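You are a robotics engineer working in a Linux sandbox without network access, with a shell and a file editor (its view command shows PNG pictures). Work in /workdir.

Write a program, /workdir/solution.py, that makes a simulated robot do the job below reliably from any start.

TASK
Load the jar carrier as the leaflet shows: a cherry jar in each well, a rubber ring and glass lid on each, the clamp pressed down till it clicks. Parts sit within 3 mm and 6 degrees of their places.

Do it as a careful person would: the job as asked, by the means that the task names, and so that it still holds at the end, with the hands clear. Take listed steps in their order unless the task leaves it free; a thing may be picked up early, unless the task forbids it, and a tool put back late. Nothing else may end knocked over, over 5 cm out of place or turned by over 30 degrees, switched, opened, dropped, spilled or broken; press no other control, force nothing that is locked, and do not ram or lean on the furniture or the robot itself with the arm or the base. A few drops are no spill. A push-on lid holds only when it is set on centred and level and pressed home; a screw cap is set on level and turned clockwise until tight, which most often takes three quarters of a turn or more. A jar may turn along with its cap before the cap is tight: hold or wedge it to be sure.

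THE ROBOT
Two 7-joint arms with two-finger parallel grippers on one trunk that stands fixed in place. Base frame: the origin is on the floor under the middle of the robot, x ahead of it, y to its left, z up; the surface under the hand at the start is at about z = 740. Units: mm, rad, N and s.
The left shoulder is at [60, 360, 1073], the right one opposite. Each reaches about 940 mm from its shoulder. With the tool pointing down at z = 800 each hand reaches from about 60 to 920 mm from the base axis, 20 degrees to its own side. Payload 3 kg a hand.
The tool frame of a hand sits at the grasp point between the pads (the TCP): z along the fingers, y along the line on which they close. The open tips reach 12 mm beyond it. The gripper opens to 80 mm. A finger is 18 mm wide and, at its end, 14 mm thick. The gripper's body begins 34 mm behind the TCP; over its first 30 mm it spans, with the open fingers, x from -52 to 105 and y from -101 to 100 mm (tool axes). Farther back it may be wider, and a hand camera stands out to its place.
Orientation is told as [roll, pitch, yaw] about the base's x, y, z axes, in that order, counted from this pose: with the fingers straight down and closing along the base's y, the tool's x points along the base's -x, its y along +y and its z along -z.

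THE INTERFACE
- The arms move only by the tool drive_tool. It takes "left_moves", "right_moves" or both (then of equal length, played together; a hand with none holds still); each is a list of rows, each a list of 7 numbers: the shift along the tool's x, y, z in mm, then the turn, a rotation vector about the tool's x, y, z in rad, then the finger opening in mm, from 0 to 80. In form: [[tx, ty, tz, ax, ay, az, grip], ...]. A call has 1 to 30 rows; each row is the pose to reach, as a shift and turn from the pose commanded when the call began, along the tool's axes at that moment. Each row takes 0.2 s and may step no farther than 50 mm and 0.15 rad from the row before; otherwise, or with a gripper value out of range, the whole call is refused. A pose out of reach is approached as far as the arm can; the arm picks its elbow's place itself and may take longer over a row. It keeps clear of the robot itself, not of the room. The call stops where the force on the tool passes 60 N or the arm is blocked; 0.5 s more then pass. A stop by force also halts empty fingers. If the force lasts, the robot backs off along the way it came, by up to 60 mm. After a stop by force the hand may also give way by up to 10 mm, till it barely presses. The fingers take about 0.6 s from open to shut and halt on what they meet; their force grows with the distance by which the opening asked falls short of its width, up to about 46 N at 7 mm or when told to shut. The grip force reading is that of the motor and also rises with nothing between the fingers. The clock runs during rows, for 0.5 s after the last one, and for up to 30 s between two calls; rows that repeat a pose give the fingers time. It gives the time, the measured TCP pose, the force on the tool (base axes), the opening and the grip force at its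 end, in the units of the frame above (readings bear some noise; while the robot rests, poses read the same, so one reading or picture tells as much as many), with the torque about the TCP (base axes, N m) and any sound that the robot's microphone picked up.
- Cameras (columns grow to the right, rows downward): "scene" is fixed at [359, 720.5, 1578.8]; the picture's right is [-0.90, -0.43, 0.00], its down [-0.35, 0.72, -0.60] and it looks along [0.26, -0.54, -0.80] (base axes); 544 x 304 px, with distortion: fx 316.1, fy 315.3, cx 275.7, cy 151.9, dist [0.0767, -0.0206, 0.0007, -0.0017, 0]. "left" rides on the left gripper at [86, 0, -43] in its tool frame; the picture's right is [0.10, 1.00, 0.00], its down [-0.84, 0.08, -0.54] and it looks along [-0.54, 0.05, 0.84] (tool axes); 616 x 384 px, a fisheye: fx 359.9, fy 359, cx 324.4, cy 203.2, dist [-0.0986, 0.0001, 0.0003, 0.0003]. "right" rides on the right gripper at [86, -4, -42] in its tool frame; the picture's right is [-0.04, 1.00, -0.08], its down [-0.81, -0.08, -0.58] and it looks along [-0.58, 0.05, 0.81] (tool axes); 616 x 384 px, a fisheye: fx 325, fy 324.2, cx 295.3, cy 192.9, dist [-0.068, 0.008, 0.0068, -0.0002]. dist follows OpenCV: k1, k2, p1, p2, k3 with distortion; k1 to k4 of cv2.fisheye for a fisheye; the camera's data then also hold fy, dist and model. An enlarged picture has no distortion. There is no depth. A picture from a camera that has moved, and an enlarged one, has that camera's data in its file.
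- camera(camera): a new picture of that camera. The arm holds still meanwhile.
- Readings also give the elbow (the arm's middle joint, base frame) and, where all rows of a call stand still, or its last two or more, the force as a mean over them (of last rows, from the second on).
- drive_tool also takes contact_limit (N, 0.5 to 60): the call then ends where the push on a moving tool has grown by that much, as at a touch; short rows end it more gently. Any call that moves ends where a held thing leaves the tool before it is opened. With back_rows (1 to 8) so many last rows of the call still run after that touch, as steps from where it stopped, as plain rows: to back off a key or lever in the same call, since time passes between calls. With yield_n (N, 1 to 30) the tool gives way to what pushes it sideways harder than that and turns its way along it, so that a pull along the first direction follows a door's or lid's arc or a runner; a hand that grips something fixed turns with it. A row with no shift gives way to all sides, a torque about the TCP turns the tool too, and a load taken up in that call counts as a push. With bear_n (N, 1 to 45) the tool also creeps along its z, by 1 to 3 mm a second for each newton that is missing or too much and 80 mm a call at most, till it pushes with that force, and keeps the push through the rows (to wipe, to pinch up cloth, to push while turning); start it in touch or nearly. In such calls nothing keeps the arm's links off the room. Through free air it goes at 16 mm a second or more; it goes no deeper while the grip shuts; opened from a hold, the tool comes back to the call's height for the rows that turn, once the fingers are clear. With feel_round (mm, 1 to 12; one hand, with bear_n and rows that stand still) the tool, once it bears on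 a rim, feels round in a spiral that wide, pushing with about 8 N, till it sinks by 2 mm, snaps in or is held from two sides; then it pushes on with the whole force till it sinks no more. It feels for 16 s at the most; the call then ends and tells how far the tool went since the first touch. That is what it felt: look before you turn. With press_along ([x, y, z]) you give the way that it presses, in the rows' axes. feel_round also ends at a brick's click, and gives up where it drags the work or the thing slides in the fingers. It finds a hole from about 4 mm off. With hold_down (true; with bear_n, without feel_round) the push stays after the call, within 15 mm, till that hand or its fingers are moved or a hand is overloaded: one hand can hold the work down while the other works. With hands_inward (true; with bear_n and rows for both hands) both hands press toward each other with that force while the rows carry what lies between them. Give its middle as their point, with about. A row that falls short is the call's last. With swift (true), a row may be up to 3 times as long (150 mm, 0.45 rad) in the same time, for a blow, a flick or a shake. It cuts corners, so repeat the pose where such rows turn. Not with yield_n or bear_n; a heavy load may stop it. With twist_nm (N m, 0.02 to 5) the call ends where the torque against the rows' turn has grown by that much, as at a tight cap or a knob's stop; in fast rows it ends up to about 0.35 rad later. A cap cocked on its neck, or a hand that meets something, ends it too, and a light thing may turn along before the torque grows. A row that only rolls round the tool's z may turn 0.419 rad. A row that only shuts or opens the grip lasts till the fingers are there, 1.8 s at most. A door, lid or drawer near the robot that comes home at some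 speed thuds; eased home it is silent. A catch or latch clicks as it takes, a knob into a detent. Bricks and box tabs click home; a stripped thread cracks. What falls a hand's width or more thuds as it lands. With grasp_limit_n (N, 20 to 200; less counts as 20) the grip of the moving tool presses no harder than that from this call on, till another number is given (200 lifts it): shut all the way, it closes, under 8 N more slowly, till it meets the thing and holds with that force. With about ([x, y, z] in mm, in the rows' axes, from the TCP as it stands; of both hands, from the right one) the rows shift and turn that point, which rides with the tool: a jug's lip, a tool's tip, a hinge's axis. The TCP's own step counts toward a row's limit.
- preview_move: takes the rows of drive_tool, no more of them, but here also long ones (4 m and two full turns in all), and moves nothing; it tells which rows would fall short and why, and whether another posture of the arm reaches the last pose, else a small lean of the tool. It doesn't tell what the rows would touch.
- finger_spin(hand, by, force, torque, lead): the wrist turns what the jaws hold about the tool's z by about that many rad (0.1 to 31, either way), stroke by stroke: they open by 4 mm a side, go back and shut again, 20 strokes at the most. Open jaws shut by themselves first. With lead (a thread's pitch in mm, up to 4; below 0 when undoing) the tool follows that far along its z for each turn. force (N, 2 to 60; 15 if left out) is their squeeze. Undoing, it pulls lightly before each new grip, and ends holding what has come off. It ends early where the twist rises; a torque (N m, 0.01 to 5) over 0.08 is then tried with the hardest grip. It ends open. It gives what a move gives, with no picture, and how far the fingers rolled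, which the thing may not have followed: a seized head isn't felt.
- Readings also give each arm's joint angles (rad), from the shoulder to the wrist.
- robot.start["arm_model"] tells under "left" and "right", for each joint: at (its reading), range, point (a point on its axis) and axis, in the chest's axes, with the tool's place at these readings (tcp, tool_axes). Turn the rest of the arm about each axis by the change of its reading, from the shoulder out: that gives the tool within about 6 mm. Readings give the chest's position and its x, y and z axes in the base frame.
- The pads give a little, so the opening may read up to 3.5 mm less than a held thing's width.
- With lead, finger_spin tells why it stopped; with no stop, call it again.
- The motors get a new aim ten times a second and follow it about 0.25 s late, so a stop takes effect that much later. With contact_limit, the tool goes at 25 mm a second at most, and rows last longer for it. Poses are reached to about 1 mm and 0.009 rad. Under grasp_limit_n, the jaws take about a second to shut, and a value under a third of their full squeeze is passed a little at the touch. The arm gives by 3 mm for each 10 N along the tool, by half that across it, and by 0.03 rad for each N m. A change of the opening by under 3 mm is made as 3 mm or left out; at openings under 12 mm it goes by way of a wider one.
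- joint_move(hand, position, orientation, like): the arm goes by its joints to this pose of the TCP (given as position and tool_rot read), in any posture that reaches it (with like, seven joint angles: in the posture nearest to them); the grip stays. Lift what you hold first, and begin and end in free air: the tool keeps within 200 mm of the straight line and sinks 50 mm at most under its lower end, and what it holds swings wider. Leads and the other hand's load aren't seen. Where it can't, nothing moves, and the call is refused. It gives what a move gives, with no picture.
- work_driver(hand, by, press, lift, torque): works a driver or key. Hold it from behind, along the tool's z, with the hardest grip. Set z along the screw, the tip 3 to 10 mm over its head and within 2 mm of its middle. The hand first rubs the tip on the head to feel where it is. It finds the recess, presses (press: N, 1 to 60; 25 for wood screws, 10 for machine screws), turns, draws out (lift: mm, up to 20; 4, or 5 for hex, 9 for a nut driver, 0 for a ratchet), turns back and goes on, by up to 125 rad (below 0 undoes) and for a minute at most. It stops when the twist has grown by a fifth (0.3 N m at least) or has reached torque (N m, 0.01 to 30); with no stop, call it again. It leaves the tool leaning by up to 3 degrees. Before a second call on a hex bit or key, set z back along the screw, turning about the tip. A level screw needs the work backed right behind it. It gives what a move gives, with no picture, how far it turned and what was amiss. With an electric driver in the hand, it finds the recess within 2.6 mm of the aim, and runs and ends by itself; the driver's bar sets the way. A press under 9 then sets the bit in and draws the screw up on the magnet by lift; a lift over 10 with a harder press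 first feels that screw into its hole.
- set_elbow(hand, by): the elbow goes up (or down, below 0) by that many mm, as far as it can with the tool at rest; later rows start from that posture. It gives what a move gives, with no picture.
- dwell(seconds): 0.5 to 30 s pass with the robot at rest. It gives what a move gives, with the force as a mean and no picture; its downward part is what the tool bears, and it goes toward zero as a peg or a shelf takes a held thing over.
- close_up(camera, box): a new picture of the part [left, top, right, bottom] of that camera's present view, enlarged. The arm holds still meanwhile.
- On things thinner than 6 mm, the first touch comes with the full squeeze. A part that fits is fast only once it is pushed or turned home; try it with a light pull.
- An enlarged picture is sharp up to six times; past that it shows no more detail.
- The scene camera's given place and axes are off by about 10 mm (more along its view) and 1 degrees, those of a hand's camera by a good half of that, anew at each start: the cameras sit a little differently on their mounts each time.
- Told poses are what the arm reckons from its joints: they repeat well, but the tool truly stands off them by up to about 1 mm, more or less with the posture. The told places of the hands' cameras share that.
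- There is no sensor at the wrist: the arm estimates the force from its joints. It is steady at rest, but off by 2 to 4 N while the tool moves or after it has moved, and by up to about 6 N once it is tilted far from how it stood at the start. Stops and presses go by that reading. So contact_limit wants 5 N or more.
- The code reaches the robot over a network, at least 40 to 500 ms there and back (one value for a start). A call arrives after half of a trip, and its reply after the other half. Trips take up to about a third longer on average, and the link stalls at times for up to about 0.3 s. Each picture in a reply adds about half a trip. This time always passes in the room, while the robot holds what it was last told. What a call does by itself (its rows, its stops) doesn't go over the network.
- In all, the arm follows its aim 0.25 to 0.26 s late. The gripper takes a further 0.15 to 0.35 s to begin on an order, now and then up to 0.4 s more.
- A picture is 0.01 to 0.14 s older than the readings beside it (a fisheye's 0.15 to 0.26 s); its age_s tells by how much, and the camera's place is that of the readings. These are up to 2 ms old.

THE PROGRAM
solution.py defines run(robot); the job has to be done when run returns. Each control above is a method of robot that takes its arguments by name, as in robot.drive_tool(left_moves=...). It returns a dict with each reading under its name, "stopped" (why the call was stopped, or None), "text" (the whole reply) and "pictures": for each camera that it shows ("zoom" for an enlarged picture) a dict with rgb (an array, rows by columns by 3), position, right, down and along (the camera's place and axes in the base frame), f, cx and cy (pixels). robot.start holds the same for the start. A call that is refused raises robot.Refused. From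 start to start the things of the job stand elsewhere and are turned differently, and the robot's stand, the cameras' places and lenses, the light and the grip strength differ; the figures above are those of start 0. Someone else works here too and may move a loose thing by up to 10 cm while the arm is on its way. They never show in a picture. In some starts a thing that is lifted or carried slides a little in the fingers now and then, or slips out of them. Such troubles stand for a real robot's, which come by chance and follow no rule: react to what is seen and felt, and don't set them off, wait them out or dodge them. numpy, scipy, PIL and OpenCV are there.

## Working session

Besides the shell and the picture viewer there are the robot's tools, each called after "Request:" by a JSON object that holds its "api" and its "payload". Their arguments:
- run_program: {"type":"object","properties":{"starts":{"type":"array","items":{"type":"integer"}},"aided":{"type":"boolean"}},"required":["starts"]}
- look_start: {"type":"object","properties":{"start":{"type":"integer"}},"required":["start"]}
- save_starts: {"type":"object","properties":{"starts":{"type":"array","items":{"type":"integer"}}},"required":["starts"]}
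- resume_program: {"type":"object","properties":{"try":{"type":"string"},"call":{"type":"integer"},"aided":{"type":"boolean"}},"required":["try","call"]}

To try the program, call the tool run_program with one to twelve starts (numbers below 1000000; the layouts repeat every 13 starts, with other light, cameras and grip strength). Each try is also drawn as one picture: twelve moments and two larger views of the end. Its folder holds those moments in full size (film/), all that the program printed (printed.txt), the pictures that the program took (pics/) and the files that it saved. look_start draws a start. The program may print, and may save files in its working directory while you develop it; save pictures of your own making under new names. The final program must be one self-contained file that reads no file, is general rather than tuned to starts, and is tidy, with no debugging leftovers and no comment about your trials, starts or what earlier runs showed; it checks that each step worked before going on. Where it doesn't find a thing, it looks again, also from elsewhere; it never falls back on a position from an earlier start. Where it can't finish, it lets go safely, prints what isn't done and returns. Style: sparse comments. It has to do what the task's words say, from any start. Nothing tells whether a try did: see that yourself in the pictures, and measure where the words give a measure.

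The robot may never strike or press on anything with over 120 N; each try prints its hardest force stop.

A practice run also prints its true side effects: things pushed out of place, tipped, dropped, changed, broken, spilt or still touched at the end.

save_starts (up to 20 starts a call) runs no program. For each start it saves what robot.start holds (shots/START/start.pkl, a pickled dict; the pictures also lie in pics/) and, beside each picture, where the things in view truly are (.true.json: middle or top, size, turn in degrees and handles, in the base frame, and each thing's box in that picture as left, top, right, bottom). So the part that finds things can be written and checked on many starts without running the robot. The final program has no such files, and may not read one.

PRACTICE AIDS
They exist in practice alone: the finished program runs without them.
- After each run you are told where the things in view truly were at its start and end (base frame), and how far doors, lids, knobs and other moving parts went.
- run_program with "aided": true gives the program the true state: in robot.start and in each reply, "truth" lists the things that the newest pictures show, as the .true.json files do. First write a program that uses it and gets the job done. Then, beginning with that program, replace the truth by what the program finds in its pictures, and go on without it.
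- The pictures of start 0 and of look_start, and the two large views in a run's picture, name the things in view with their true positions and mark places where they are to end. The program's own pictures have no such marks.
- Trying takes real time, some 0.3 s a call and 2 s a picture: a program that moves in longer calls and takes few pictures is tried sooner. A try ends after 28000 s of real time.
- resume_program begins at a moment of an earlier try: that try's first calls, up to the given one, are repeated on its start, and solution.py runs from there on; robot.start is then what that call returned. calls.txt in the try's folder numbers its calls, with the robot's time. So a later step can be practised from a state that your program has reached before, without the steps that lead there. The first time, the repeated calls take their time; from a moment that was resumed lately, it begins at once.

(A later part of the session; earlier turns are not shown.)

```bash
cd /workdir && sed -n 830,1242p solution.py
```

```text
                if arm.lower(tool.raised(22), 5) < 3 and arm.lower(tool.raised(-25), 1.6, 6) > 3:
                    height = arm.pose.p[2] - TIP
                    arm.move(tool.raised(100))
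                    return height
                self.failed.append((arm, tool))
                break
        raise Setback("the table was not felt")

    def calibrate(self, arm):
        """Finds the camera's true mount from views all round one part; gives the parts' scale."""
        points, plans = self.obstacles(), []
        for part in self.loose:
            top = self.grounded(part.pose).raised(part.kind.look.height)
            tools = [top.spun(arm.bearing(top) + arm.sign * spin) @ Pose(offset, tool_axes()) for spin, offset in
                     ((0, (-60, 120, 260)), (0, (-60, -120, 260)), (1.4, (-10, 0, 120)), (0, (-10, 0, 120)),
                      (-1.4, (-30, 0, 120)), (-2.9, (-10, 0, 120)))]
            cost = sum(self.cost(arm, tool, 80, points) for tool in tools) + abs(gap(top.p, arm.shoulder) - 550) / 20
            plans.append((cost + {RING: 0, LID: 20, JAR: 30, CLAMP: 30}[part.kind], part, top, tools))
        for cost, part, top, tools in sorted(plans, key=lambda plan: plan[0])[:4]:
            if cost == np.inf:
                break
            found = self.circle_part(arm, part.kind, top, tools)
            if found.quality > 0.55 and found.pose.tilt() < 0.025:
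                return found.scale
            arm.mount = arm.told_mount
        raise Setback(f"the {arm.side} camera could not be calibrated")

    def circle_part(self, arm, kind, top, tools):
        guess, views, seeds = self.grounded(top), [], []
        arm.open(80)
        for tool in tools:
            self.travel(arm, tool)
            views.append(arm.look(top.p, kind.radius + 35))
            found = best(search(views[-1], kind, guess, self.scale, (-12, 0, 12), depth=5))
            if found.quality < 0.5:
                return found
            seeds.append(found.pose)
        spread = (20, 20, 0, 0.05, 0.05, kind.fourfold, 0.05, 4, 4, 8, 0.008, 0.008, 0.008)
        return fit(views, kind.edges, self.grounded(seeds[0]), self.scale, spread, (12, 2.5, 1.2, 0.8), seeds)

    def check_carrier(self):
        for _ in range(2):
            points = self.obstacles()
            way = cheapest(self.way(arm, self.carrier, Pose((-back, 0, 210), tool_axes()), 80, points, extra=back)
                           for arm in self.arms for back in (40, 130))
            if way.cost == np.inf:
                raise Setback("the carrier is out of reach")
            tool = self.carrier.spun(way.spin) @ way.grip
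            self.travel(way.arm, tool)
            view = way.arm.look(self.carrier.p, 130).without(self.loaded_bodies())
            found = best(search(view, CARRIER, self.carrier, self.scale))
            if found.quality > 0.5:
                spin = wrap(found.pose.yaw() - self.carrier.yaw(), QUARTER)
                self.carrier = self.grounded(Pose(found.pose.p, self.carrier.R).spun(spin))
                return
            self.failed.append((way.arm, tool))
            guesses = map(self.carrier.shifted, grid(0, 110, 110)[::6, ::6].reshape(-1, 3))
            found = best(fits(way.arm.look(), plate_edges, guesses, self.scale, (10, 10, 1.2), WIDE))
            if found.quality > 0.3:
                self.carrier = self.grounded(found.pose)
        raise Setback("the carrier is not where it was")

    def draw_carrier(self, shift):
        """Slides the carrier over the table by its post."""
        post = self.carrier.raised(95 * self.scale)
        way = self.any_way(post, lambda lean: self.grips(CLAMP, lean), 45, self.obstacles())
        if way.cost == np.inf:
            raise Setback("no hand can get at the carrier")
        arm, tool = way.arm, post.spun(way.spin) @ way.grip
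        arm.open(45)
        self.travel(arm, tool.raised(50))
        if arm.lower(tool, 4) < 4:
            arm.open(0)
            arm.drive(arm.route(arm.aim, arm.aim.shifted(shift), 4), contact_limit=25)
            arm.open(45)
        arm.move(arm.aim.raised(50))
        self.carrier = self.carrier.shifted((arm.pose.p - tool.p) * FLAT)

    def get_bearings(self):
        views = self.survey()
        self.take_stock(views)
        heights = [self.touch_table(arm) for arm in reversed(self.arms)]
        self.table = np.mean([height for height in heights if height < min(heights) + 3])
        scales = []
        for arm in self.arms:
            scales.append(self.calibrate(arm))
            self.scale = np.mean(scales)
        self.take_stock(views)
        self.check_carrier()
        self.calibrated = True

    # Handling one part

    def inspect(self, arm, part):
        kind, guess = part.kind, self.grounded(part.pose)
        if self.astray(part):
            heights = np.arange(0, part.pose.p[2] - self.table + 8, 8)
            view = arm.look(guess.p + (heights.mean() + kind.look.height) * UP, kind.radius + 55)
            taken = [self.seat(kind, well) for done, well in self.loaded if done is kind]
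            found = best(found for found in search(view, kind, guess, self.scale, heights, 4, 0.15, 3)
                         if genuine(view, kind, found) and not any(seat.near(found.pose, 12, 9) for seat in taken))
        else:
            view = arm.look(guess.p + kind.look.height * UP, kind.radius + 28)
            found = best(search(view, kind, guess, self.scale))
            if found.quality < 0.8:
                propped = best(search(view, kind, guess, self.scale, (3, 8, 14), 4, 0.15))
                found = propped if propped.quality > found.quality + 0.15 else found
        if found.quality < 0.6:
            self.loose.remove(part)
            self.missed.append(part)
            raise Setback(f"the {kind.name} is not where it was")
        flat = found.pose.tilt() < 0.04 and found.pose.p[2] < self.table + 3.5
        part.pose = self.grounded(found.pose) if flat else found.pose

    def approach(self, part, seat_ways):
        """Brings a hand over the part and measures it; gives the way to pick it up."""
        way, direct = self.pick_way(part, seat_ways)
        for attempt in range(4):
            if way.cost == np.inf:
                raise Setback(f"no hand can get at the {part.kind.name}")
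            arm, tool = way.arm, self.footing(part).spun(way.spin) @ way.grip
            hover = tool.raised(100 if part.kind is CLAMP else 70)
            if attempt and arm.pose.near(hover, 20, 0.3):
                break
            with self.trying(arm, tool):
                arm.open(self.opening(part.kind, 16))
                self.travel(arm, hover)
                self.inspect(arm, part)
            if attempt < 3:
                way, direct = self.pick_way(part, seat_ways)
        return way, direct

    def pick(self, part, way):
        kind, arm, grip = part.kind, way.arm, way.grip
        footing = self.footing(part).spun(way.spin)
        tool, tips = footing @ grip, kind.tips * self.scale
        if kind is RING:
            tool = tool.raised((footing.p - tool.p) * FLAT @ part.pose.R[:, 2])
        with self.trying(arm, tool):
            if arm.lower(tool.shifted((kind.height * self.scale - tips + 6) * footing.R[:, 2]), 5) > 4:
                raise Setback(f"something is in the way above the {kind.name}")
            if kind is JAR:
                left = arm.lower(tool, 3)
            else:
                clearance = tips if kind is LID else 1
                left = arm.lower(tool.raised(-clearance), 1, 6, beyond=6)
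                arm.move(arm.aim.raised(clearance if left > -3.5 else -left))
            if left > 3.5:
                raise Setback(f"the fingers did not get round the {kind.name}")
        self.loose.remove(part)
        arm.shut(Hold(kind, grip, self.scale))
        arm.move(arm.aim.raised(15))

    def check_hold(self, arm):
        """Measures how the part sits in the fingers; tells whether it can be seated so."""
        kind, grip, scale = arm.hold
        guess = arm.pose @ grip.inverse()
        view = arm.look(guess(kind.look.height * scale * UP), min(kind.radius + 14, 60))
        if kind is RING:
            guesses = [guess.nudged(np.array([0, 0, 0, 0, tilt, 0])) for tilt in np.arange(-4, 5) / 5]
            found = best(fits(view, kind.edges, guesses, scale, (2, 0.3, 2, 0.1, 0.1)))
            if found.quality > 0.6 and not found.pose.near(guess, 12, 0.25):
                return False
            if found.quality > 0.7 and arm.pose.tilt() > 0.1:  # upright pads centre a ring by its wall
                arm.hold = Hold(kind, Pose(found.pose.p, guess.R).inverse() @ view.tool, scale)
            return True
        for shifts, tilts in (([0], [0]), ((-8, -4, 0, 4, 8), (-0.2, -0.1, 0, 0.1, 0.2))):
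            guesses = [guess.nudged(np.array([shift, 0, -slide, 0, tilt, 0]))
                       for slide in np.arange(-3, SLIDE + 4, 3) for shift in shifts for tilt in tilts]
            found = best(fits(view, kind.edges, guesses, scale, (2, 0.7, 1.5, 0.01, 0.03, 0.05 * kind.fourfold)))
            if found.quality > (0.4 if kind is CLAMP else 0.7):
                arm.hold = Hold(kind, found.pose.inverse() @ view.tool, scale)
                return True
        return False

    def set_down(self, arm, seat_ways=None):
        """Sets the held part on a bare spot, from which one of the seat ways can take it on."""
        kind, points = arm.hold.kind, self.obstacles()
        for place in self.free_places(kind, arm.pose.p):
            way = self.way(arm, place, arm.hold.grip, self.opening(kind, 12), points)
            part = Part(kind, place.spun(way.spin))
            if way.cost < 15 and (not seat_ways or self.direct_way(part, seat_ways).cost < 8):
                break
        else:
            raise Setback(f"there is no room to set the {kind.name} down")
        with self.trying(arm, part.pose @ arm.hold.grip):
            self.travel(arm, part.pose.raised(40) @ arm.hold.grip)
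            sure = self.check_hold(arm)
            left = arm.lower(part.pose @ arm.hold.grip, 2, 6, beyond=8)
            if left > 5 and sure and self.check_hold(arm) and arm.pose.p[2] - arm.hold.grip.p[2] > self.table + 6:
                raise Setback("the spot is not free")
        hold = arm.hold
        arm.open(self.opening(kind, 12))
        arm.move(arm.aim.raised(70))
        if arm.regain(hold):
            raise Setback(f"the {kind.name} clings to a finger")
        self.loose.append(part)
        return part

    def check_seat(self, arm, kind, well):
        seat, hidden = self.seat(kind, well), [arm.pose(arm.load() * 1.03)]
        if kind in (RING, LID):
            guess, shape = self.seat(JAR, well), jar_edges if kind is RING else ringed_jar_edges
            view, spin = arm.look(seat.p, 45), 0
        else:
            guess, shape = self.carrier, carrier_edges
            view, spin = arm.look(self.grounded(seat).p, 85 if kind is JAR else 115), 0.02
            hidden += self.loaded_bodies() + [self.carrier(POST * self.scale)]
        found = fit([view.without(hidden)], shape, guess, self.scale, (3, 3, 1.2, 0, 0, spin), NEAR)
        if found.quality < (0.25 if kind is LID else 0.4):
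            raise Setback(f"the seat of the {kind.name} is not where it was")
        if guess is self.carrier:
            self.carrier = self.grounded(found.pose)
        return found.pose @ guess.inverse() @ seat

    def insert(self, arm, tool, seat, feel):
        """Lowers the held part into its seat and lets go; tells whether it went in."""
        kind = arm.hold.kind
        rise, slack = (kind.entry - kind.seat) * self.scale, 15 if kind is CLAMP else 3.2
        arm.clicked = False
        if arm.lower(tool.raised(rise + 6), 5) > 4:
            return False
        if kind is RING:
            self.drop_ring(arm, tool.raised(rise), seat)
            return True
        left = arm.lower(tool, 2 if kind is CLAMP else 1.3, 7, beyond=6)
        if left > slack and (not feel or arm.feel_round(tool) > slack):
            return False
        if kind is CLAMP and not self.press(arm):
            return False
        arm.open(self.opening(kind, 10))
        return True

    def press(self, arm):
        """Presses harder each time, easing off in between, till the clamp clicks."""
        start = arm.aim
        for force in (20, 30, 40, 48, 54):
            depth = 8 + 0.65 * force
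            arm.lower(arm.pose, max(1, depth / 29), force, beyond=depth)
            arm.move(start.levelled(arm.pose.p[2]))
            if arm.clicked:
                break
        return arm.clicked

    def drop_ring(self, arm, tool, seat):
        """The inner finger stops on the jar's rim, and after letting go wipes the ring off that rim."""
        outward = (tool.p - seat.p) * FLAT / gap(tool.p, seat.p)
        arm.lower(tool, 1, 5, beyond=8)
        arm.move(arm.aim.shifted(0.7 * UP + outward))
        arm.open(16)
        arm.follow([arm.aim.shifted(distance * outward) for distance in (3, 3, 6)])

    def put(self, arm, well):
        """Seats the held part; gives the part and its seat as this arm's camera sees them."""
        kind = arm.hold.kind
        seat, rise = self.seat(kind, well), (kind.entry - kind.seat) * self.scale
        way = self.way(arm, seat, arm.hold.grip, self.opening(kind, 10), self.obstacles(), kind.fourfold)
        if way.cost == np.inf:
            raise Setback(f"the seat of the {kind.name} is blocked")
        self.begun = kind, well
        with self.trying(arm, seat.spun(way.spin) @ arm.hold.grip):
            for attempt in range(4):
                self.travel(arm, seat.spun(way.spin).raised(rise + 35) @ arm.hold.grip)
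                if not self.check_hold(arm):
                    raise Setback(f"the {kind.name} sits badly in the fingers")
                seat, hold = self.check_seat(arm, kind, well), arm.hold
                if self.insert(arm, seat.spun(way.spin) @ hold.grip, seat, feel=attempt > 0):
                    arm.move(arm.aim.raised(90 if kind is CLAMP else 65))
                    pose = self.check_seated(arm, kind, seat)
                    if pose or not arm.regain(hold):
                        return Part(kind, pose or seat.raised(30)), seat
            raise Setback(f"the {kind.name} did not go home")

    def check_seated(self, arm, kind, seat):
        """Where the part at the seat is, or None if it is not seen there."""
        view = arm.look(seat.p + kind.look.height * UP, kind.radius + 18)
        candidates = fits(view, kind.edges, [seat], self.scale, (2, 2, 1.2, 0.02, 0.02, 0.05 * kind.fourfold))
        if candidates[0].quality < (0.8 if kind is RING else 0.6):
            guesses = [seat.shifted((x, y, 5)) for x in (-4, 0, 4) for y in (-4, 0, 4)] + [seat, seat.raised(12)]
            candidates += fits(view, kind.edges, guesses, self.scale, (4, 4, 3, 0.15, 0.15))
        found = best(found for found in candidates if genuine(view, kind, found))
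        return found.pose if found.quality > 0.5 else None

    @staticmethod
    def sits(pose, seat):
        return pose is not None and gap(pose.p, seat.p) < 5 and abs(pose.p[2] - seat.p[2]) < 3.5 and pose.tilt() < 0.07

    def reseat_ring(self, ring, seat, sweep):
        """Circles the shut fingertips inside the ring, just above the rim that it is caught on."""
        rim = seat.raised((RING.entry - RING.seat) * self.scale)
        way = self.any_way(rim, lambda lean: [Pose(grip.p * UP, grip.R) for grip in self.grips(RING, lean)[:1]],
                           0, self.obstacles() - 10 * UP)
        if way.cost == np.inf:
            raise Setback("no hand can get at the ring")
        arm, middle = way.arm, rim.spun(way.spin) @ way.grip
        middle = middle.shifted((rim.p - middle(TIP * UP)) * FLAT)
        start = middle.shifted(np.clip(ring.p - seat.p, -25, 25) * FLAT / 2)
        arm.open(0)
        self.travel(arm, start.raised(20))
        if arm.lower(start, 1.5, 5) < 1.5:
            circuit = [middle.shifted(middle.R @ (u * (sweep, sweep - 2, 0)) * FLAT)
                       for u in unit(np.linspace(0, 2.5 * np.pi, 25))]
            lag = arm.aim.p - arm.pose.p
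            arm.drive([pose.shifted(lag) for pose in (middle, *circuit, middle)], contact_limit=8)
        arm.move(arm.aim.raised(65))
        return self.check_seated(arm, RING, seat)

    # The whole job

    def choose(self, kind, seat_ways):
        def order(part):
            misses = sum(gap(part.pose.p, missed.pose.p) < 20 for missed in self.missed)
            return misses, gap(part.pose.p, self.carrier.p)

        parts = sorted((part for part in self.loose if part.kind is kind), key=order)
        for part in parts:
            if self.pick_way(part, seat_ways)[0].cost < np.inf:
                return part
        raise Setback(f"no hand can get at a {kind.name}" if parts else f"no {kind.name} is in sight")

    def settle(self, part, seat):
        """Tells whether a part sits in its seat, after easing a ring that is nearly there into it."""
        for sweep in (10, 11.5, 13):
            if part.kind is RING and not self.sits(part.pose, seat) and seat.near(Pose(part.pose.p, seat.R), 25, 1):
                part.pose = self.reseat_ring(part.pose, seat, sweep) or part.pose
        return any(arm.clicked for arm in self.arms) if part.kind is CLAMP else self.sits(part.pose, seat)

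    def filled(self, kind, seat, way):
        """Whether an attempt that was broken off has left its part in the seat after all."""
        way.arm.open(self.opening(kind, 10))
        self.travel(way.arm, seat.spun(way.spin).raised(90 if kind is CLAMP else 65) @ way.grip)
        pose = self.check_seated(way.arm, kind, seat)
        return pose is not None and self.settle(Part(kind, pose), seat)

    def fetch(self, kind, well, seat_ways):
        part = self.choose(kind, seat_ways)
        for _ in range(4):
            way, direct = self.approach(part, seat_ways)
            if self.settle(part, self.seat(kind, well)):
                return
            self.pick(part, way)
            if not direct:
                part = self.set_down(way.arm, seat_ways)
                continue
            part, seat = self.put(way.arm, well)
            way.arm.released = None
            self.loose.append(part)
            if self.settle(part, seat):
                return
        raise Setback(f"the {kind.name} does not stay in its seat")

    def load(self, kind, well):
        seat, seat_ways = self.seat(kind, well), self.seat_ways(kind, well)
        if not seat_ways:
            self.draw_carrier(-45 * self.leaflet.R[:, 0])
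            raise Setback(f"no hand could reach the seat of the {kind.name}")
        if self.begun != (kind, well) or not self.filled(kind, seat, cheapest(seat_ways)):
            self.fetch(kind, well, seat_ways)
        self.loose = [part for part in self.loose if part.kind is not kind or gap(part.pose.p, seat.p) > 30]
        self.loaded.append((kind, well))

    def let_go(self):
        """Backs the hands away from the work, sets down what they hold and parks them."""
        for arm in sorted(self.arms, key=Arm.resting):
            if arm.released and self.astray(arm.released):
                self.loose.append(arm.released)
            arm.released = None
            if arm.pose.p[2] < self.table + 200 and not arm.hold:
                arm.open(max(arm.width + 6, 16))
                arm.drive(arm.route(arm.aim, arm.aim.raised(70), 15))
            arm.raise_elbow()
            if arm.hold:
                self.set_down(arm)
            self.park(arm)

    def persist(self, step, *args):
        for attempt in range(6):
            try:
                if attempt:
                    self.let_go()
                    if self.calibrated:
                        self.check_carrier()
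                        self.take_stock(self.survey())
                return step(*args)
            except Setback as setback:
                print("Setback:", setback)
        raise Setback("too many setbacks")

    def finish(self):
        for attempt in range(4):
            with contextlib.suppress(Setback):
                for arm in self.arms:
                    if arm.hold and attempt > 1:
                        arm.lower(arm.pose.levelled(self.table), 2, 6)
                        arm.open(arm.width + 10)
                return self.let_go()


def run(robot):
    warnings.simplefilter("ignore", RuntimeWarning)
    job = Job(robot)
    try:
        job.persist(job.get_bearings)
        wells = sorted(range(4), key=lambda well: -job.seat(JAR, well).p[0])
        for kind, well in itertools.product((JAR, RING, LID), wells):
            job.persist(job.load, kind, well)
        job.persist(job.check_carrier)
        job.persist(job.load, CLAMP, None)
        print("The carrier is loaded and the clamp has clicked.")
    except Setback as setback:
        left = [f"{job.wanted(kind)} x {kind.name}" for kind in (JAR, RING, LID, CLAMP) if job.wanted(kind)]
        print(f"Stopped after {setback}. Not loaded: {', '.join(left)}.")
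    job.finish()
```

Request:
{"api": "run_program", "payload": {"starts": [71000,71001,71002,71003,71004,71005,71006,71007,71008,71009,71010,71011]}}

```text
start 71000: the program ran to its end; ended at 818 s after 344 calls; force stops 0; side effects: none; picture: runs/038_start71000/film.png
truly, at the start (base frame, mm): jar carrier middle [686.0, 149.0, 796.0], turned -99.0 degrees; cherry jar middle [511.0, 238.0, 769.0], turned -55.0 degrees; rubber ring middle [826.0, -25.0, 732.0], turned 172.0 degrees; glass lid middle [665.0, -276.0, 738.0], turned -23.0 degrees; cherry jar middle [522.0, 376.0, 769.0], turned 118.0 degrees; rubber ring middle [760.0, -110.0, 732.0], turned -80.0 degrees; glass lid middle [482.0, -119.0, 738.0], turned -64.0 degrees; cherry jar middle [636.0, 355.0, 769.0], turned -84.0 degrees; rubber ring middle [717.0, -206.0, 732.0], turned -141.0 degrees; glass lid middle [656.0, -116.0, 738.0], turned -106.0 degrees; cherry jar middle [555.0, 508.0, 769.0], turned 40.0 degrees; rubber ring middle [842.0, -197.0, 732.0], turned -126.0 degrees; glass lid middle [568.0, -239.0, 738.0], turned 99.0 degrees; lid clamp middle [889.0, 432.0, 745.0], turned 2.0 degrees; ring stand middle [630.0, -11.0, 742.0], turned -94.0 degrees
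truly, at the end (base frame, mm): jar carrier middle [686.0, 148.0, 796.0], turned -99.0 degrees; cherry jar middle [740.0, 188.0, 774.0], turned -64.0 degrees; rubber ring middle [740.0, 189.0, 804.0], turned -145.0 degrees; glass lid middle [632.0, 109.0, 813.0], turned -47.0 degrees; cherry jar middle [647.0, 202.0, 774.0], turned -161.0 degrees; rubber ring middle [726.0, 94.0, 804.0], turned -105.0 degrees; glass lid middle [726.0, 94.0, 813.0], turned -103.0 degrees; cherry jar middle [726.0, 95.0, 774.0], turned -33.0 degrees; rubber ring middle [648.0, 203.0, 804.0], turned 17.0 degrees; glass lid middle [740.0, 189.0, 813.0], turned -115.0 degrees; cherry jar middle [633.0, 109.0, 774.0], turned 106.0 degrees; rubber ring middle [632.0, 109.0, 804.0], turned -122.0 degrees; glass lid middle [648.0, 203.0, 813.0], turned -45.0 degrees; lid clamp middle [686.0, 148.0, 836.0], turned -10.0 degrees
The carrier is loaded and the clamp has clicked.

start 71001: the program ran to its end; ended at 931 s after 397 calls; force stops 0; side effects: none; picture: runs/038_start71001/film.png
truly, at the start (base frame, mm): jar carrier middle [532.0, 331.0, 792.0], turned -78.0 degrees; cherry jar middle [451.0, 765.0, 768.0], turned 62.0 degrees; rubber ring middle [573.0, 76.0, 736.0], turned -147.0 degrees; glass lid middle [448.0, 27.0, 741.0], turned -92.0 degrees; cherry jar middle [354.0, 325.0, 768.0], turned -151.0 degrees; rubber ring middle [720.0, 294.0, 736.0], turned 101.0 degrees; glass lid middle [468.0, -80.0, 741.0], turned 169.0 degrees; cherry jar middle [442.0, 595.0, 768.0], turned -101.0 degrees; rubber ring middle [625.0, -68.0, 736.0], turned -27.0 degrees; glass lid middle [676.0, -1.0, 741.0], turned 6.0 degrees; cherry jar middle [401.0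, 504.0, 768.0], turned 77.0 degrees; rubber ring middle [861.0, 37.0, 736.0], turned 24.0 degrees; glass lid middle [657.0, 75.0, 741.0], turned 134.0 degrees; lid clamp middle [638.0, 549.0, 747.0], turned -41.0 degrees; ring stand middle [517.0, 171.0, 746.0], turned -82.0 degrees
truly, at the end (base frame, mm): jar carrier middle [532.0, 331.0, 792.0], turned -78.0 degrees; cherry jar middle [484.0, 362.0, 773.0], turned 61.0 degrees; rubber ring middle [564.0, 380.0, 799.0], turned 165.0 degrees; glass lid middle [564.0, 379.0, 806.0], turned -65.0 degrees; cherry jar middle [582.0, 299.0, 773.0], turned -169.0 degrees; rubber ring middle [582.0, 299.0, 799.0], turned 70.0 degrees; glass lid middle [484.0, 363.0, 806.0], turned 167.0 degrees; cherry jar middle [564.0, 380.0, 773.0], turned 167.0 degrees; rubber ring middle [502.0, 282.0, 799.0], turned 4.0 degrees; glass lid middle [502.0, 282.0, 806.0], turned 4.0 degrees; cherry jar middle [502.0, 282.0, 773.0], turned 169.0 degrees; rubber ring middle [484.0, 362.0, 799.0], turned 134.0 degrees; glass lid middle [581.0, 299.0, 806.0], turned 147.0 degrees; lid clamp middle [532.0, 331.0, 827.0], turned 12.0 degrees
Setback: the jar is not where it was
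Setback: the ring is not in the fingers
The carrier is loaded and the clamp has clicked.

start 71002: the program ran to its end; ended at 973 s after 471 calls; force stops 0; side effects: none; picture: runs/038_start71002/film.png
truly, at the start (base frame, mm): jar carrier middle [741.0, 218.0, 803.0], turned -88.0 degrees; cherry jar middle [502.0, 355.0, 777.0], turned -80.0 degrees; rubber ring middle [504.0, 248.0, 743.0], turned 36.0 degrees; glass lid middle [575.0, -96.0, 748.0], turned -59.0 degrees; cherry jar middle [460.0, 527.0, 777.0], turned -77.0 degrees; rubber ring middle [517.0, 165.0, 743.0], turned -152.0 degrees; glass lid middle [544.0, -167.0, 748.0], turned -168.0 degrees; cherry jar middle [573.0, 440.0, 777.0], turned -20.0 degrees; rubber ring middle [849.0, -212.0, 743.0], turned 18.0 degrees; glass lid middle [683.0, -274.0, 748.0], turned -86.0 degrees; cherry jar middle [634.0, 601.0, 777.0], turned -106.0 degrees; rubber ring middle [859.0, 10.0, 743.0], turned -174.0 degrees; glass lid middle [687.0, -99.0, 748.0], turned -96.0 degrees; lid clamp middle [755.0, 476.0, 755.0], turned -77.0 degrees; ring stand middle [655.0, 3.0, 752.0], turned -88.0 degrees
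truly, at the end (base frame, mm): jar carrier middle [741.0, 218.0, 803.0], turned -88.0 degrees; cherry jar middle [788.0, 176.0, 782.0], turned -92.0 degrees; rubber ring middle [783.0, 264.0, 810.0], turned 20.0 degrees; glass lid middle [783.0, 263.0, 819.0], turned -57.0 degrees; cherry jar middle [695.0, 261.0, 782.0], turned -164.0 degrees; rubber ring middle [788.0, 176.0, 810.0], turned -164.0 degrees; glass lid middle [699.0, 172.0, 819.0], turned 44.0 degrees; cherry jar middle [783.0, 264.0, 782.0], turned 27.0 degrees; rubber ring middle [696.0, 261.0, 810.0], turned -10.0 degrees; glass lid middle [696.0, 262.0, 819.0], turned -78.0 degrees; cherry jar middle [699.0, 172.0, 782.0], turned 16.0 degrees; rubber ring middle [699.0, 171.0, 810.0], turned -150.0 degrees; glass lid middle [788.0, 176.0, 819.0], turned -64.0 degrees; lid clamp middle [741.0, 218.0, 841.0], turned -88.0 degrees
Setback: the lid is not in the fingers
Setback: the clamp is not in the fingers
The carrier is loaded and the clamp has clicked.

start 71003: the program ran to its end; ended at 799 s after 321 calls; force stops 0; side effects: none; picture: runs/038_start71003/film.png
truly, at the start (base frame, mm): jar carrier middle [750.0, 64.0, 808.0], turned -19.0 degrees; cherry jar middle [809.0, 411.0, 783.0], turned -154.0 degrees; rubber ring middle [499.0, -152.0, 749.0], turned 55.0 degrees; glass lid middle [564.0, -196.0, 754.0], turned 157.0 degrees; cherry jar middle [569.0, 189.0, 783.0], turned -13.0 degrees; rubber ring middle [600.0, -405.0, 749.0], turned 44.0 degrees; glass lid middle [449.0, -251.0, 754.0], turned -15.0 degrees; cherry jar middle [558.0, 105.0, 783.0], turned -129.0 degrees; rubber ring middle [734.0, -430.0, 749.0], turned -63.0 degrees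; glass lid middle [555.0, 34.0, 754.0], turned -126.0 degrees; cherry jar middle [712.0, 220.0, 783.0], turned -23.0 degrees; rubber ring middle [831.0, -354.0, 749.0], turned -108.0 degrees; glass lid middle [848.0, -175.0, 754.0], turned -3.0 degrees; lid clamp middle [813.0, 264.0, 761.0], turned -102.0 degrees; ring stand middle [605.0, -77.0, 758.0], turned -100.0 degrees
truly, at the end (base frame, mm): jar carrier middle [750.0, 65.0, 808.0], turned -19.0 degrees; cherry jar middle [694.0, 37.0, 788.0], turned -128.0 degrees; rubber ring middle [806.0, 92.0, 815.0], turned 127.0 degrees; glass lid middle [723.0, 120.0, 824.0], turned 168.0 degrees; cherry jar middle [723.0, 120.0, 788.0], turned 58.0 degrees; rubber ring middle [694.0, 37.0, 815.0], turned -4.0 degrees; glass lid middle [694.0, 37.0, 824.0], turned 26.0 degrees; cherry jar middle [777.0, 9.0, 788.0], turned 167.0 degrees; rubber ring middle [723.0, 120.0, 815.0], turned 100.0 degrees; glass lid middle [807.0, 92.0, 824.0], turned -115.0 degrees; cherry jar middle [806.0, 92.0, 788.0], turned -42.0 degrees; rubber ring middle [777.0, 9.0, 815.0], turned -156.0 degrees; glass lid middle [777.0, 9.0, 824.0], turned -7.0 degrees; lid clamp middle [750.0, 65.0, 845.0], turned -109.0 degrees
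The carrier is loaded and the clamp has clicked.

start 71004: the program ran to its end; ended at 787 s after 354 calls; force stops 0; side effects: none; picture: runs/038_start71004/film.png
truly, at the start (base frame, mm): jar carrier middle [668.0, 145.0, 812.0], turned -77.0 degrees; cherry jar middle [462.0, 360.0, 786.0], turned -145.0 degrees; rubber ring middle [678.0, -269.0, 751.0], turned 142.0 degrees; glass lid middle [502.0, 105.0, 757.0], turned -51.0 degrees; cherry jar middle [463.0, 246.0, 786.0], turned -40.0 degrees; rubber ring middle [667.0, -143.0, 751.0], turned -116.0 degrees; glass lid middle [433.0, -178.0, 757.0], turned -80.0 degrees; cherry jar middle [577.0, 324.0, 786.0], turned 75.0 degrees; rubber ring middle [846.0, -130.0, 751.0], turned 114.0 degrees; glass lid middle [549.0, -160.0, 757.0], turned -39.0 degrees; cherry jar middle [505.0, 481.0, 786.0], turned 51.0 degrees; rubber ring middle [829.0, -219.0, 751.0], turned 167.0 degrees; glass lid middle [499.0, -341.0, 757.0], turned 134.0 degrees; lid clamp middle [674.0, 490.0, 764.0], turned 23.0 degrees; ring stand middle [520.0, -22.0, 760.0], turned -101.0 degrees; leaflet middle [940.0, 163.0, 893.0], turned -91.0 degrees
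truly, at the end (base frame, mm): jar carrier middle [668.0, 145.0, 812.0], turned -77.0 degrees; cherry jar middle [635.0, 91.0, 791.0], turned -28.0 degrees; rubber ring middle [613.0, 179.0, 819.0], turned -85.0 degrees; glass lid middle [722.0, 112.0, 828.0], turned -64.0 degrees; cherry jar middle [702.0, 199.0, 791.0], turned -131.0 degrees; rubber ring middle [722.0, 112.0, 819.0], turned -46.0 degrees; glass lid middle [634.0, 90.0, 828.0], turned -156.0 degrees; cherry jar middle [723.0, 112.0, 791.0], turned 74.0 degrees; rubber ring middle [703.0, 199.0, 819.0], turned 108.0 degrees; glass lid middle [703.0, 199.0, 828.0], turned -57.0 degrees; cherry jar middle [613.0, 178.0, 791.0], turned -10.0 degrees; rubber ring middle [635.0, 90.0, 819.0], turned -151.0 degrees; glass lid middle [612.0, 178.0, 828.0], turned 133.0 degrees; lid clamp middle [668.0, 145.0, 850.0], turned 14.0 degrees
The carrier is loaded and the clamp has clicked.

start 71005: the program ran to its end; ended at 579 s after 298 calls; force stops 0; side effects: none; picture: runs/038_start71005/film.png
truly, at the start (base frame, mm): jar carrier middle [513.0, 396.0, 799.0], turned -64.0 degrees; cherry jar middle [403.0, 555.0, 772.0], turned -83.0 degrees; rubber ring middle [400.0, 116.0, 736.0], turned 13.0 degrees; glass lid middle [769.0, 164.0, 742.0], turned 92.0 degrees; cherry jar middle [393.0, 750.0, 772.0], turned 81.0 degrees; rubber ring middle [652.0, -44.0, 736.0], turned 66.0 degrees; glass lid middle [555.0, -83.0, 742.0], turned 147.0 degrees; cherry jar middle [328.0, 503.0, 772.0], turned -69.0 degrees; rubber ring middle [390.0, 252.0, 736.0], turned 82.0 degrees; glass lid middle [601.0, 58.0, 742.0], turned 18.0 degrees; cherry jar middle [366.0, 351.0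, 772.0], turned -63.0 degrees; rubber ring middle [551.0, 553.0, 736.0], turned 66.0 degrees; glass lid middle [491.0, 45.0, 742.0], turned 95.0 degrees; lid clamp middle [546.0, 713.0, 749.0], turned 76.0 degrees; ring stand middle [555.0, 203.0, 745.0], turned -77.0 degrees
truly, at the end (base frame, mm): jar carrier middle [513.0, 396.0, 799.0], turned -64.0 degrees; cherry jar middle [535.0, 458.0, 778.0], turned -42.0 degrees; rubber ring middle [492.0, 334.0, 807.0], turned 24.0 degrees; glass lid middle [576.0, 375.0, 816.0], turned 133.0 degrees; cherry jar middle [452.0, 416.0, 778.0], turned 17.0 degrees; rubber ring middle [452.0, 417.0, 807.0], turned 4.0 degrees; glass lid middle [452.0, 416.0, 816.0], turned 158.0 degrees; cherry jar middle [492.0, 334.0, 778.0], turned 47.0 degrees; rubber ring middle [534.0, 458.0, 807.0], turned 98.0 degrees; glass lid middle [535.0, 458.0, 816.0], turned 14.0 degrees; cherry jar middle [576.0, 374.0, 778.0], turned -67.0 degrees; rubber ring middle [576.0, 374.0, 807.0], turned 61.0 degrees; glass lid middle [492.0, 335.0, 816.0], turned 106.0 degrees; lid clamp middle [513.0, 396.0, 838.0], turned 26.0 degrees
The carrier is loaded and the clamp has clicked.

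start 71006: the program ran to its end; ended at 874 s after 423 calls; force stops 0; side effects: none; picture: runs/038_start71006/film.png
truly, at the start (base frame, mm): jar carrier middle [717.0, 199.0, 800.0], turned -82.0 degrees; cherry jar middle [516.0, 208.0, 775.0], turned -97.0 degrees; rubber ring middle [497.0, -17.0, 746.0], turned -39.0 degrees; glass lid middle [758.0, -131.0, 746.0], turned -152.0 degrees; cherry jar middle [557.0, 378.0, 775.0], turned 20.0 degrees; rubber ring middle [867.0, 145.0, 741.0], turned 7.0 degrees; glass lid middle [603.0, -104.0, 746.0], turned 91.0 degrees; cherry jar middle [663.0, 451.0, 775.0], turned -78.0 degrees; rubber ring middle [531.0, -204.0, 741.0], turned 127.0 degrees; glass lid middle [841.0, 70.0, 746.0], turned 96.0 degrees; cherry jar middle [630.0, 551.0, 775.0], turned -97.0 degrees; rubber ring middle [692.0, -260.0, 741.0], turned 86.0 degrees; glass lid middle [789.0, -250.0, 746.0], turned 124.0 degrees; lid clamp middle [902.0, 448.0, 753.0], turned 75.0 degrees; ring stand middle [665.0, 4.0, 751.0], turned -91.0 degrees
truly, at the end (base frame, mm): jar carrier middle [718.0, 199.0, 800.0], turned -82.0 degrees; cherry jar middle [767.0, 163.0, 780.0], turned -119.0 degrees; rubber ring middle [756.0, 248.0, 807.0], turned -4.0 degrees; glass lid middle [680.0, 151.0, 815.0], turned 22.0 degrees; cherry jar middle [756.0, 247.0, 780.0], turned 73.0 degrees; rubber ring middle [766.0, 163.0, 807.0], turned 13.0 degrees; glass lid middle [756.0, 248.0, 815.0], turned 84.0 degrees; cherry jar middle [680.0, 151.0, 780.0], turned 35.0 degrees; rubber ring middle [679.0, 151.0, 807.0], turned -122.0 degrees; glass lid middle [766.0, 162.0, 815.0], turned -170.0 degrees; cherry jar middle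 [669.0, 236.0, 780.0], turned 165.0 degrees; rubber ring middle [669.0, 236.0, 807.0], turned 77.0 degrees; glass lid middle [669.0, 235.0, 815.0], turned 136.0 degrees; lid clamp middle [718.0, 199.0, 837.0], turned 97.0 degrees
Setback: the ring sits badly in the fingers
The carrier is loaded and the clamp has clicked.

start 71007: the program ran to its end; ended at 708 s after 322 calls; force stops 0; side effects: none; picture: runs/038_start71007/film.png
truly, at the start (base frame, mm): jar carrier middle [513.0, 199.0, 804.0], turned -69.0 degrees; cherry jar middle [359.0, 371.0, 778.0], turned 95.0 degrees; rubber ring middle [362.0, -38.0, 742.0], turned -117.0 degrees; glass lid middle [349.0, 177.0, 748.0], turned -72.0 degrees; cherry jar middle [316.0, 470.0, 778.0], turned 139.0 degrees; rubber ring middle [442.0, -109.0, 742.0], turned 60.0 degrees; glass lid middle [561.0, -206.0, 748.0], turned 16.0 degrees; cherry jar middle [687.0, 276.0, 778.0], turned -162.0 degrees; rubber ring middle [751.0, -20.0, 742.0], turned -157.0 degrees; glass lid middle [730.0, -129.0, 748.0], turned -97.0 degrees; cherry jar middle [551.0, 407.0, 778.0], turned -86.0 degrees; rubber ring middle [911.0, -178.0, 742.0], turned -48.0 degrees; glass lid middle [527.0, -117.0, 748.0], turned 68.0 degrees; lid clamp middle [545.0, 551.0, 755.0], turned -88.0 degrees; leaflet middle [833.0, 324.0, 870.0], turned -81.0 degrees; ring stand middle [531.0, 13.0, 751.0], turned -80.0 degrees
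truly, at the end (base frame, mm): jar carrier middle [513.0, 199.0, 804.0], turned -69.0 degrees; cherry jar middle [488.0, 141.0, 783.0], turned -4.0 degrees; rubber ring middle [573.0, 172.0, 812.0], turned -111.0 degrees; glass lid middle [573.0, 172.0, 821.0], turned -51.0 degrees; cherry jar middle [453.0, 224.0, 783.0], turned -35.0 degrees; rubber ring middle [538.0, 259.0, 812.0], turned 52.0 degrees; glass lid middle [453.0, 224.0, 821.0], turned 21.0 degrees; cherry jar middle [573.0, 172.0, 783.0], turned -141.0 degrees; rubber ring middle [488.0, 141.0, 812.0], turned -130.0 degrees; glass lid middle [488.0, 142.0, 821.0], turned -76.0 degrees; cherry jar middle [539.0, 259.0, 783.0], turned 175.0 degrees; rubber ring middle [453.0, 224.0, 812.0], turned -44.0 degrees; glass lid middle [539.0, 259.0, 821.0], turned 74.0 degrees; lid clamp middle [513.0, 199.0, 843.0], turned -158.0 degrees
The carrier is loaded and the clamp has clicked.

start 71008: the program ran to its end; ended at 809 s after 379 calls; force stops 0; side effects: none; picture: runs/038_start71008/film.png
truly, at the start (base frame, mm): jar carrier middle [575.0, 301.0, 794.0], turned -87.0 degrees; cherry jar middle [339.0, 418.0, 768.0], turned -157.0 degrees; rubber ring middle [543.0, -166.0, 735.0], turned 180.0 degrees; glass lid middle [405.0, 193.0, 740.0], turned -90.0 degrees; cherry jar middle [368.0, 628.0, 768.0], turned -18.0 degrees; rubber ring middle [735.0, -123.0, 735.0], turned -13.0 degrees; glass lid middle [507.0, -104.0, 740.0], turned -170.0 degrees; cherry jar middle [421.0, 474.0, 768.0], turned -52.0 degrees; rubber ring middle [636.0, -183.0, 735.0], turned -131.0 degrees; glass lid middle [660.0, 19.0, 740.0], turned 64.0 degrees; cherry jar middle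 [364.0, 320.0, 768.0], turned 96.0 degrees; rubber ring middle [860.0, -29.0, 735.0], turned -24.0 degrees; glass lid middle [501.0, -15.0, 740.0], turned 19.0 degrees; lid clamp middle [558.0, 540.0, 747.0], turned -78.0 degrees; ring stand middle [527.0, 103.0, 744.0], turned -71.0 degrees; leaflet middle [862.0, 306.0, 856.0], turned -85.0 degrees
truly, at the end (base frame, mm): jar carrier middle [575.0, 301.0, 794.0], turned -87.0 degrees; cherry jar middle [535.0, 255.0, 773.0], turned 26.0 degrees; rubber ring middle [535.0, 255.0, 801.0], turned -177.0 degrees; glass lid middle [620.0, 259.0, 809.0], turned -87.0 degrees; cherry jar middle [530.0, 342.0, 773.0], turned 30.0 degrees; rubber ring middle [616.0, 348.0, 801.0], turned 4.0 degrees; glass lid middle [531.0, 342.0, 809.0], turned -122.0 degrees; cherry jar middle [616.0, 348.0, 773.0], turned -19.0 degrees; rubber ring middle [531.0, 342.0, 801.0], turned -146.0 degrees; glass lid middle [616.0, 348.0, 809.0], turned 67.0 degrees; cherry jar middle [620.0, 260.0, 773.0], turned 85.0 degrees; rubber ring middle [620.0, 260.0, 801.0], turned -121.0 degrees; glass lid middle [535.0, 256.0, 809.0], turned 128.0 degrees; lid clamp middle [575.0, 301.0, 831.0], turned -87.0 degrees
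Setback: the clamp is not in the fingers
The carrier is loaded and the clamp has clicked.

start 71009: the program ran to its end; ended at 700 s after 308 calls; force stops 0; side effects: none; picture: runs/038_start71009/film.png
truly, at the start (base frame, mm): jar carrier middle [622.0, 295.0, 793.0], turned 1.0 degrees; cherry jar middle [433.0, 382.0, 767.0], turned -132.0 degrees; rubber ring middle [416.0, 301.0, 732.0], turned -146.0 degrees; glass lid middle [458.0, -17.0, 737.0], turned -6.0 degrees; cherry jar middle [470.0, 518.0, 767.0], turned -109.0 degrees; rubber ring middle [767.0, -5.0, 732.0], turned -26.0 degrees; glass lid middle [386.0, 13.0, 737.0], turned 13.0 degrees; cherry jar middle [429.0, 680.0, 767.0], turned 25.0 degrees; rubber ring middle [505.0, -187.0, 732.0], turned 78.0 degrees; glass lid middle [542.0, 1.0, 737.0], turned -145.0 degrees; cherry jar middle [524.0, 704.0, 767.0], turned -164.0 degrees; rubber ring middle [402.0, 205.0, 732.0], turned 146.0 degrees; glass lid middle [623.0, -59.0, 737.0], turned 135.0 degrees; lid clamp middle [697.0, 574.0, 745.0], turned 106.0 degrees; ring stand middle [554.0, 115.0, 741.0], turned 97.0 degrees
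truly, at the end (base frame, mm): jar carrier middle [621.0, 295.0, 793.0], turned 1.0 degrees; cherry jar middle [667.0, 251.0, 772.0], turned -71.0 degrees; rubber ring middle [668.0, 251.0, 800.0], turned -120.0 degrees; glass lid middle [578.0, 252.0, 809.0], turned -5.0 degrees; cherry jar middle [665.0, 340.0, 772.0], turned -119.0 degrees; rubber ring middle [578.0, 251.0, 800.0], turned -41.0 degrees; glass lid middle [576.0, 338.0, 809.0], turned 13.0 degrees; cherry jar middle [576.0, 339.0, 772.0], turned -64.0 degrees; rubber ring middle [576.0, 338.0, 800.0], turned 63.0 degrees; glass lid middle [667.0, 252.0, 809.0], turned -173.0 degrees; cherry jar middle [578.0, 251.0, 772.0], turned -43.0 degrees; rubber ring middle [665.0, 339.0, 800.0], turned -165.0 degrees; glass lid middle [665.0, 339.0, 809.0], turned 141.0 degrees; lid clamp middle [621.0, 295.0, 831.0], turned 91.0 degrees
The carrier is loaded and the clamp has clicked.

start 71010: the program ran to its end; ended at 779 s after 349 calls; force stops 0; side effects: none; picture: runs/038_start71010/film.png
truly, at the start (base frame, mm): jar carrier middle [516.0, 239.0, 803.0], turned -83.0 degrees; cherry jar middle [322.0, 365.0, 778.0], turned 159.0 degrees; rubber ring middle [548.0, -60.0, 743.0], turned -13.0 degrees; glass lid middle [389.0, 111.0, 749.0], turned 60.0 degrees; cherry jar middle [388.0, 441.0, 778.0], turned 7.0 degrees; rubber ring middle [860.0, -23.0, 743.0], turned 64.0 degrees; glass lid middle [544.0, -166.0, 749.0], turned -144.0 degrees; cherry jar middle [322.0, 577.0, 778.0], turned -4.0 degrees; rubber ring middle [669.0, -104.0, 743.0], turned 138.0 degrees; glass lid middle [454.0, -42.0, 749.0], turned 157.0 degrees; cherry jar middle [657.0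, 438.0, 778.0], turned -21.0 degrees; rubber ring middle [330.0, 220.0, 743.0], turned 68.0 degrees; glass lid middle [715.0, 82.0, 749.0], turned -162.0 degrees; lid clamp middle [481.0, 581.0, 756.0], turned 172.0 degrees; ring stand middle [519.0, 53.0, 752.0], turned 101.0 degrees
truly, at the end (base frame, mm): jar carrier middle [517.0, 239.0, 803.0], turned -83.0 degrees; cherry jar middle [567.0, 202.0, 783.0], turned 166.0 degrees; rubber ring middle [553.0, 289.0, 810.0], turned 51.0 degrees; glass lid middle [566.0, 203.0, 819.0], turned 67.0 degrees; cherry jar middle [554.0, 289.0, 783.0], turned -91.0 degrees; rubber ring middle [466.0, 277.0, 810.0], turned 7.0 degrees; glass lid middle [466.0, 277.0, 819.0], turned -135.0 degrees; cherry jar middle [467.0, 277.0, 783.0], turned -101.0 degrees; rubber ring middle [480.0, 189.0, 810.0], turned 147.0 degrees; glass lid middle [479.0, 189.0, 819.0], turned -121.0 degrees; cherry jar middle [479.0, 189.0, 783.0], turned 106.0 degrees; rubber ring middle [566.0, 203.0, 810.0], turned 43.0 degrees; glass lid middle [553.0, 289.0, 819.0], turned -170.0 degrees; lid clamp middle [517.0, 239.0, 841.0], turned 97.0 degrees
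The carrier is loaded and the clamp has clicked.

start 71011: the program ran to its end; ended at 692 s after 299 calls; force stops 0; side effects: none; picture: runs/038_start71011/film.png
truly, at the start (base frame, mm): jar carrier middle [582.0, 362.0, 810.0], turned -99.0 degrees; cherry jar middle [408.0, 399.0, 783.0], turned -3.0 degrees; rubber ring middle [347.0, 42.0, 746.0], turned 42.0 degrees; glass lid middle [391.0, 252.0, 752.0], turned 117.0 degrees; cherry jar middle [295.0, 561.0, 783.0], turned 158.0 degrees; rubber ring middle [480.0, -204.0, 746.0], turned -49.0 degrees; glass lid middle [462.0, -78.0, 752.0], turned -90.0 degrees; cherry jar middle [424.0, 510.0, 783.0], turned -33.0 degrees; rubber ring middle [577.0, 24.0, 746.0], turned 66.0 degrees; glass lid middle [554.0, -102.0, 752.0], turned -45.0 degrees; cherry jar middle [363.0, 661.0, 783.0], turned -67.0 degrees; rubber ring middle [764.0, 124.0, 746.0], turned 102.0 degrees; glass lid middle [688.0, 23.0, 752.0], turned 98.0 degrees; lid clamp middle [534.0, 697.0, 760.0], turned 89.0 degrees; ring stand middle [534.0, 166.0, 757.0], turned -72.0 degrees
truly, at the end (base frame, mm): jar carrier middle [582.0, 362.0, 810.0], turned -99.0 degrees; cherry jar middle [636.0, 401.0, 788.0], turned 33.0 degrees; rubber ring middle [543.0, 417.0, 818.0], turned 2.0 degrees; glass lid middle [637.0, 400.0, 827.0], turned 64.0 degrees; cherry jar middle [543.0, 416.0, 788.0], turned -121.0 degrees; rubber ring middle [528.0, 323.0, 818.0], turned -60.0 degrees; glass lid middle [544.0, 417.0, 827.0], turned -24.0 degrees; cherry jar middle [622.0, 308.0, 788.0], turned -12.0 degrees; rubber ring middle [622.0, 309.0, 818.0], turned 43.0 degrees; glass lid middle [529.0, 322.0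, 827.0], turned -69.0 degrees; cherry jar middle [529.0, 322.0, 788.0], turned -1.0 degrees; rubber ring middle [636.0, 400.0, 818.0], turned 78.0 degrees; glass lid middle [622.0, 309.0, 827.0], turned 74.0 degrees; lid clamp middle [582.0, 362.0, 850.0], turned 81.0 degrees
The carrier is loaded and the clamp has clicked.
```

View /workdir/runs/038_start71002/film.png

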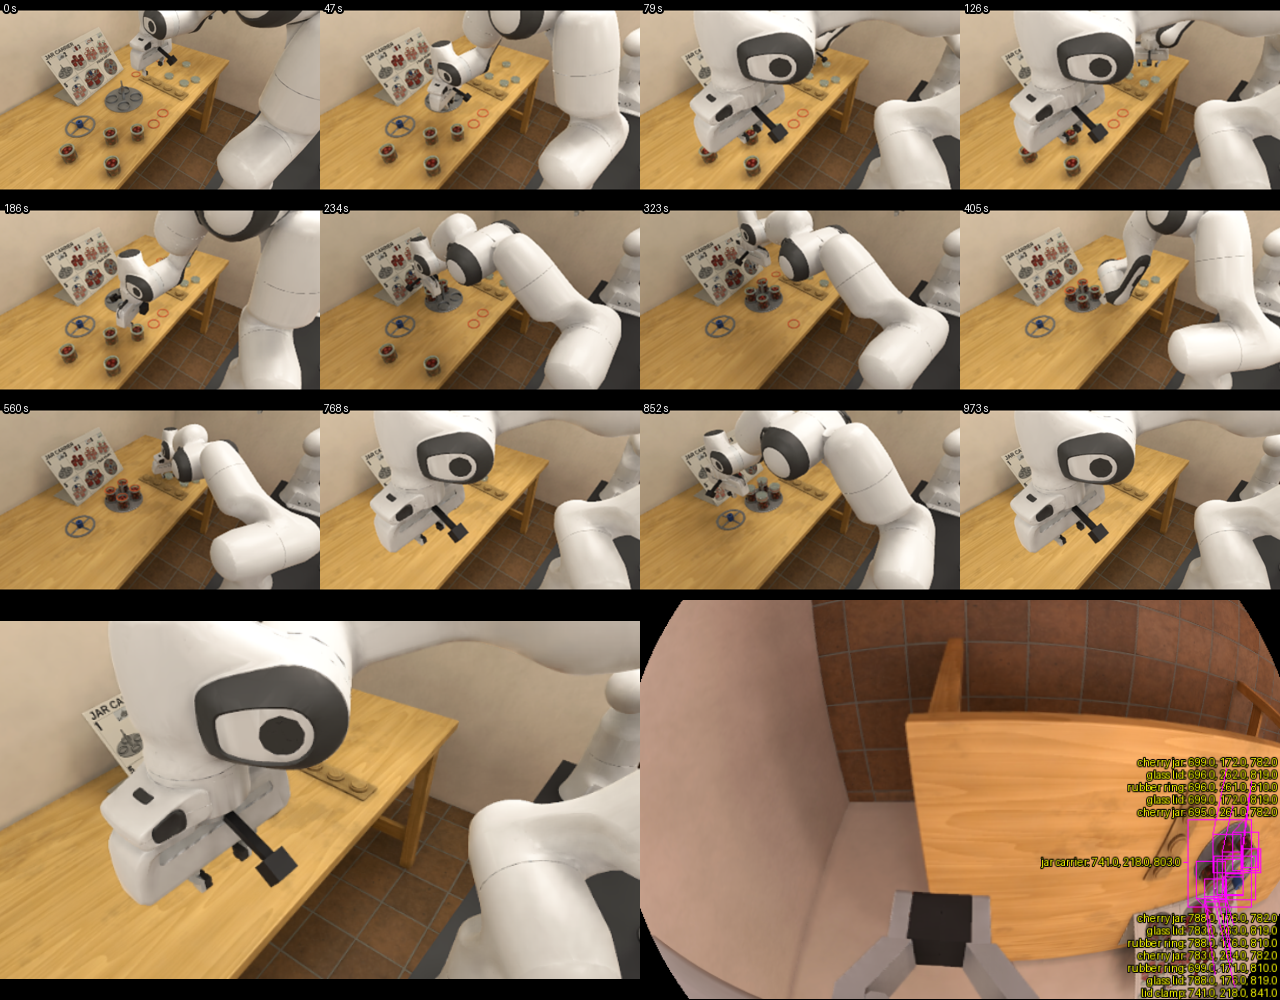

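```bash
cd /workdir && cmp dev/main.py solution.py && echo same; for d in runs/037_* runs/038_*; do echo "$d: $(tr '\n' '|' < $d/printed.txt)"; done; ls runs/038_start71002
```

```text
same
runs/037_start5005: Setback: the jar is not where it was|Setback: the clamp is not in the fingers|The carrier is loaded and the clamp has clicked.|
runs/037_start61101: Setback: the ring is not in the fingers|The carrier is loaded and the clamp has clicked.|
runs/037_start61102: The carrier is loaded and the clamp has clicked.|
runs/037_start61103: The carrier is loaded and the clamp has clicked.|
runs/037_start61104: Setback: the lid is not in the fingers|The carrier is loaded and the clamp has clicked.|
runs/037_start61105: The carrier is loaded and the clamp has clicked.|
runs/037_start61106: The carrier is loaded and the clamp has clicked.|
runs/037_start61107: Setback: the jar is not in the fingers|The carrier is loaded and the clamp has clicked.|
runs/037_start61108: Setback: the jar is not in the fingers|The carrier is loaded and the clamp has clicked.|
runs/037_start61109: The carrier is loaded and the clamp has clicked.|
runs/037_start61110: The carrier is loaded and the clamp has clicked.|
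runs/037_start61111: The carrier is loaded and the clamp has clicked.|
runs/038_start71000: The carrier is loaded and the clamp has clicked.|
runs/038_start71001: Setback: the jar is not where it was|Setback: the ring is not in the fingers|The carrier is loaded and the clamp has clicked.|
runs/038_start71002: Setback: the lid is not in the fingers|Setback: the clamp is not in the fingers|The carrier is loaded and the clamp has clicked.|
runs/038_start71003: The carrier is loaded and the clamp has clicked.|
runs/038_start71004: The carrier is loaded and the clamp has clicked.|
runs/038_start71005: The carrier is loaded and the clamp has clicked.|
runs/038_start71006: Setback: the ring sits badly in the fingers|The carrier is loaded and the clamp has clicked.|
runs/038_start71007: The carrier is loaded and the clamp has clicked.|
runs/038_start71008: Setback: the clamp is not in the fingers|The carrier is loaded and the clamp has clicked.|
runs/038_start71009: The carrier is loaded and the clamp has clicked.|
runs/038_start71010: The carrier is loaded and the clamp has clicked.|
runs/038_start71011: The carrier is loaded and the clamp has clicked.|
calls.txt
film
film.png
pics
printed.txt
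solution.py
```

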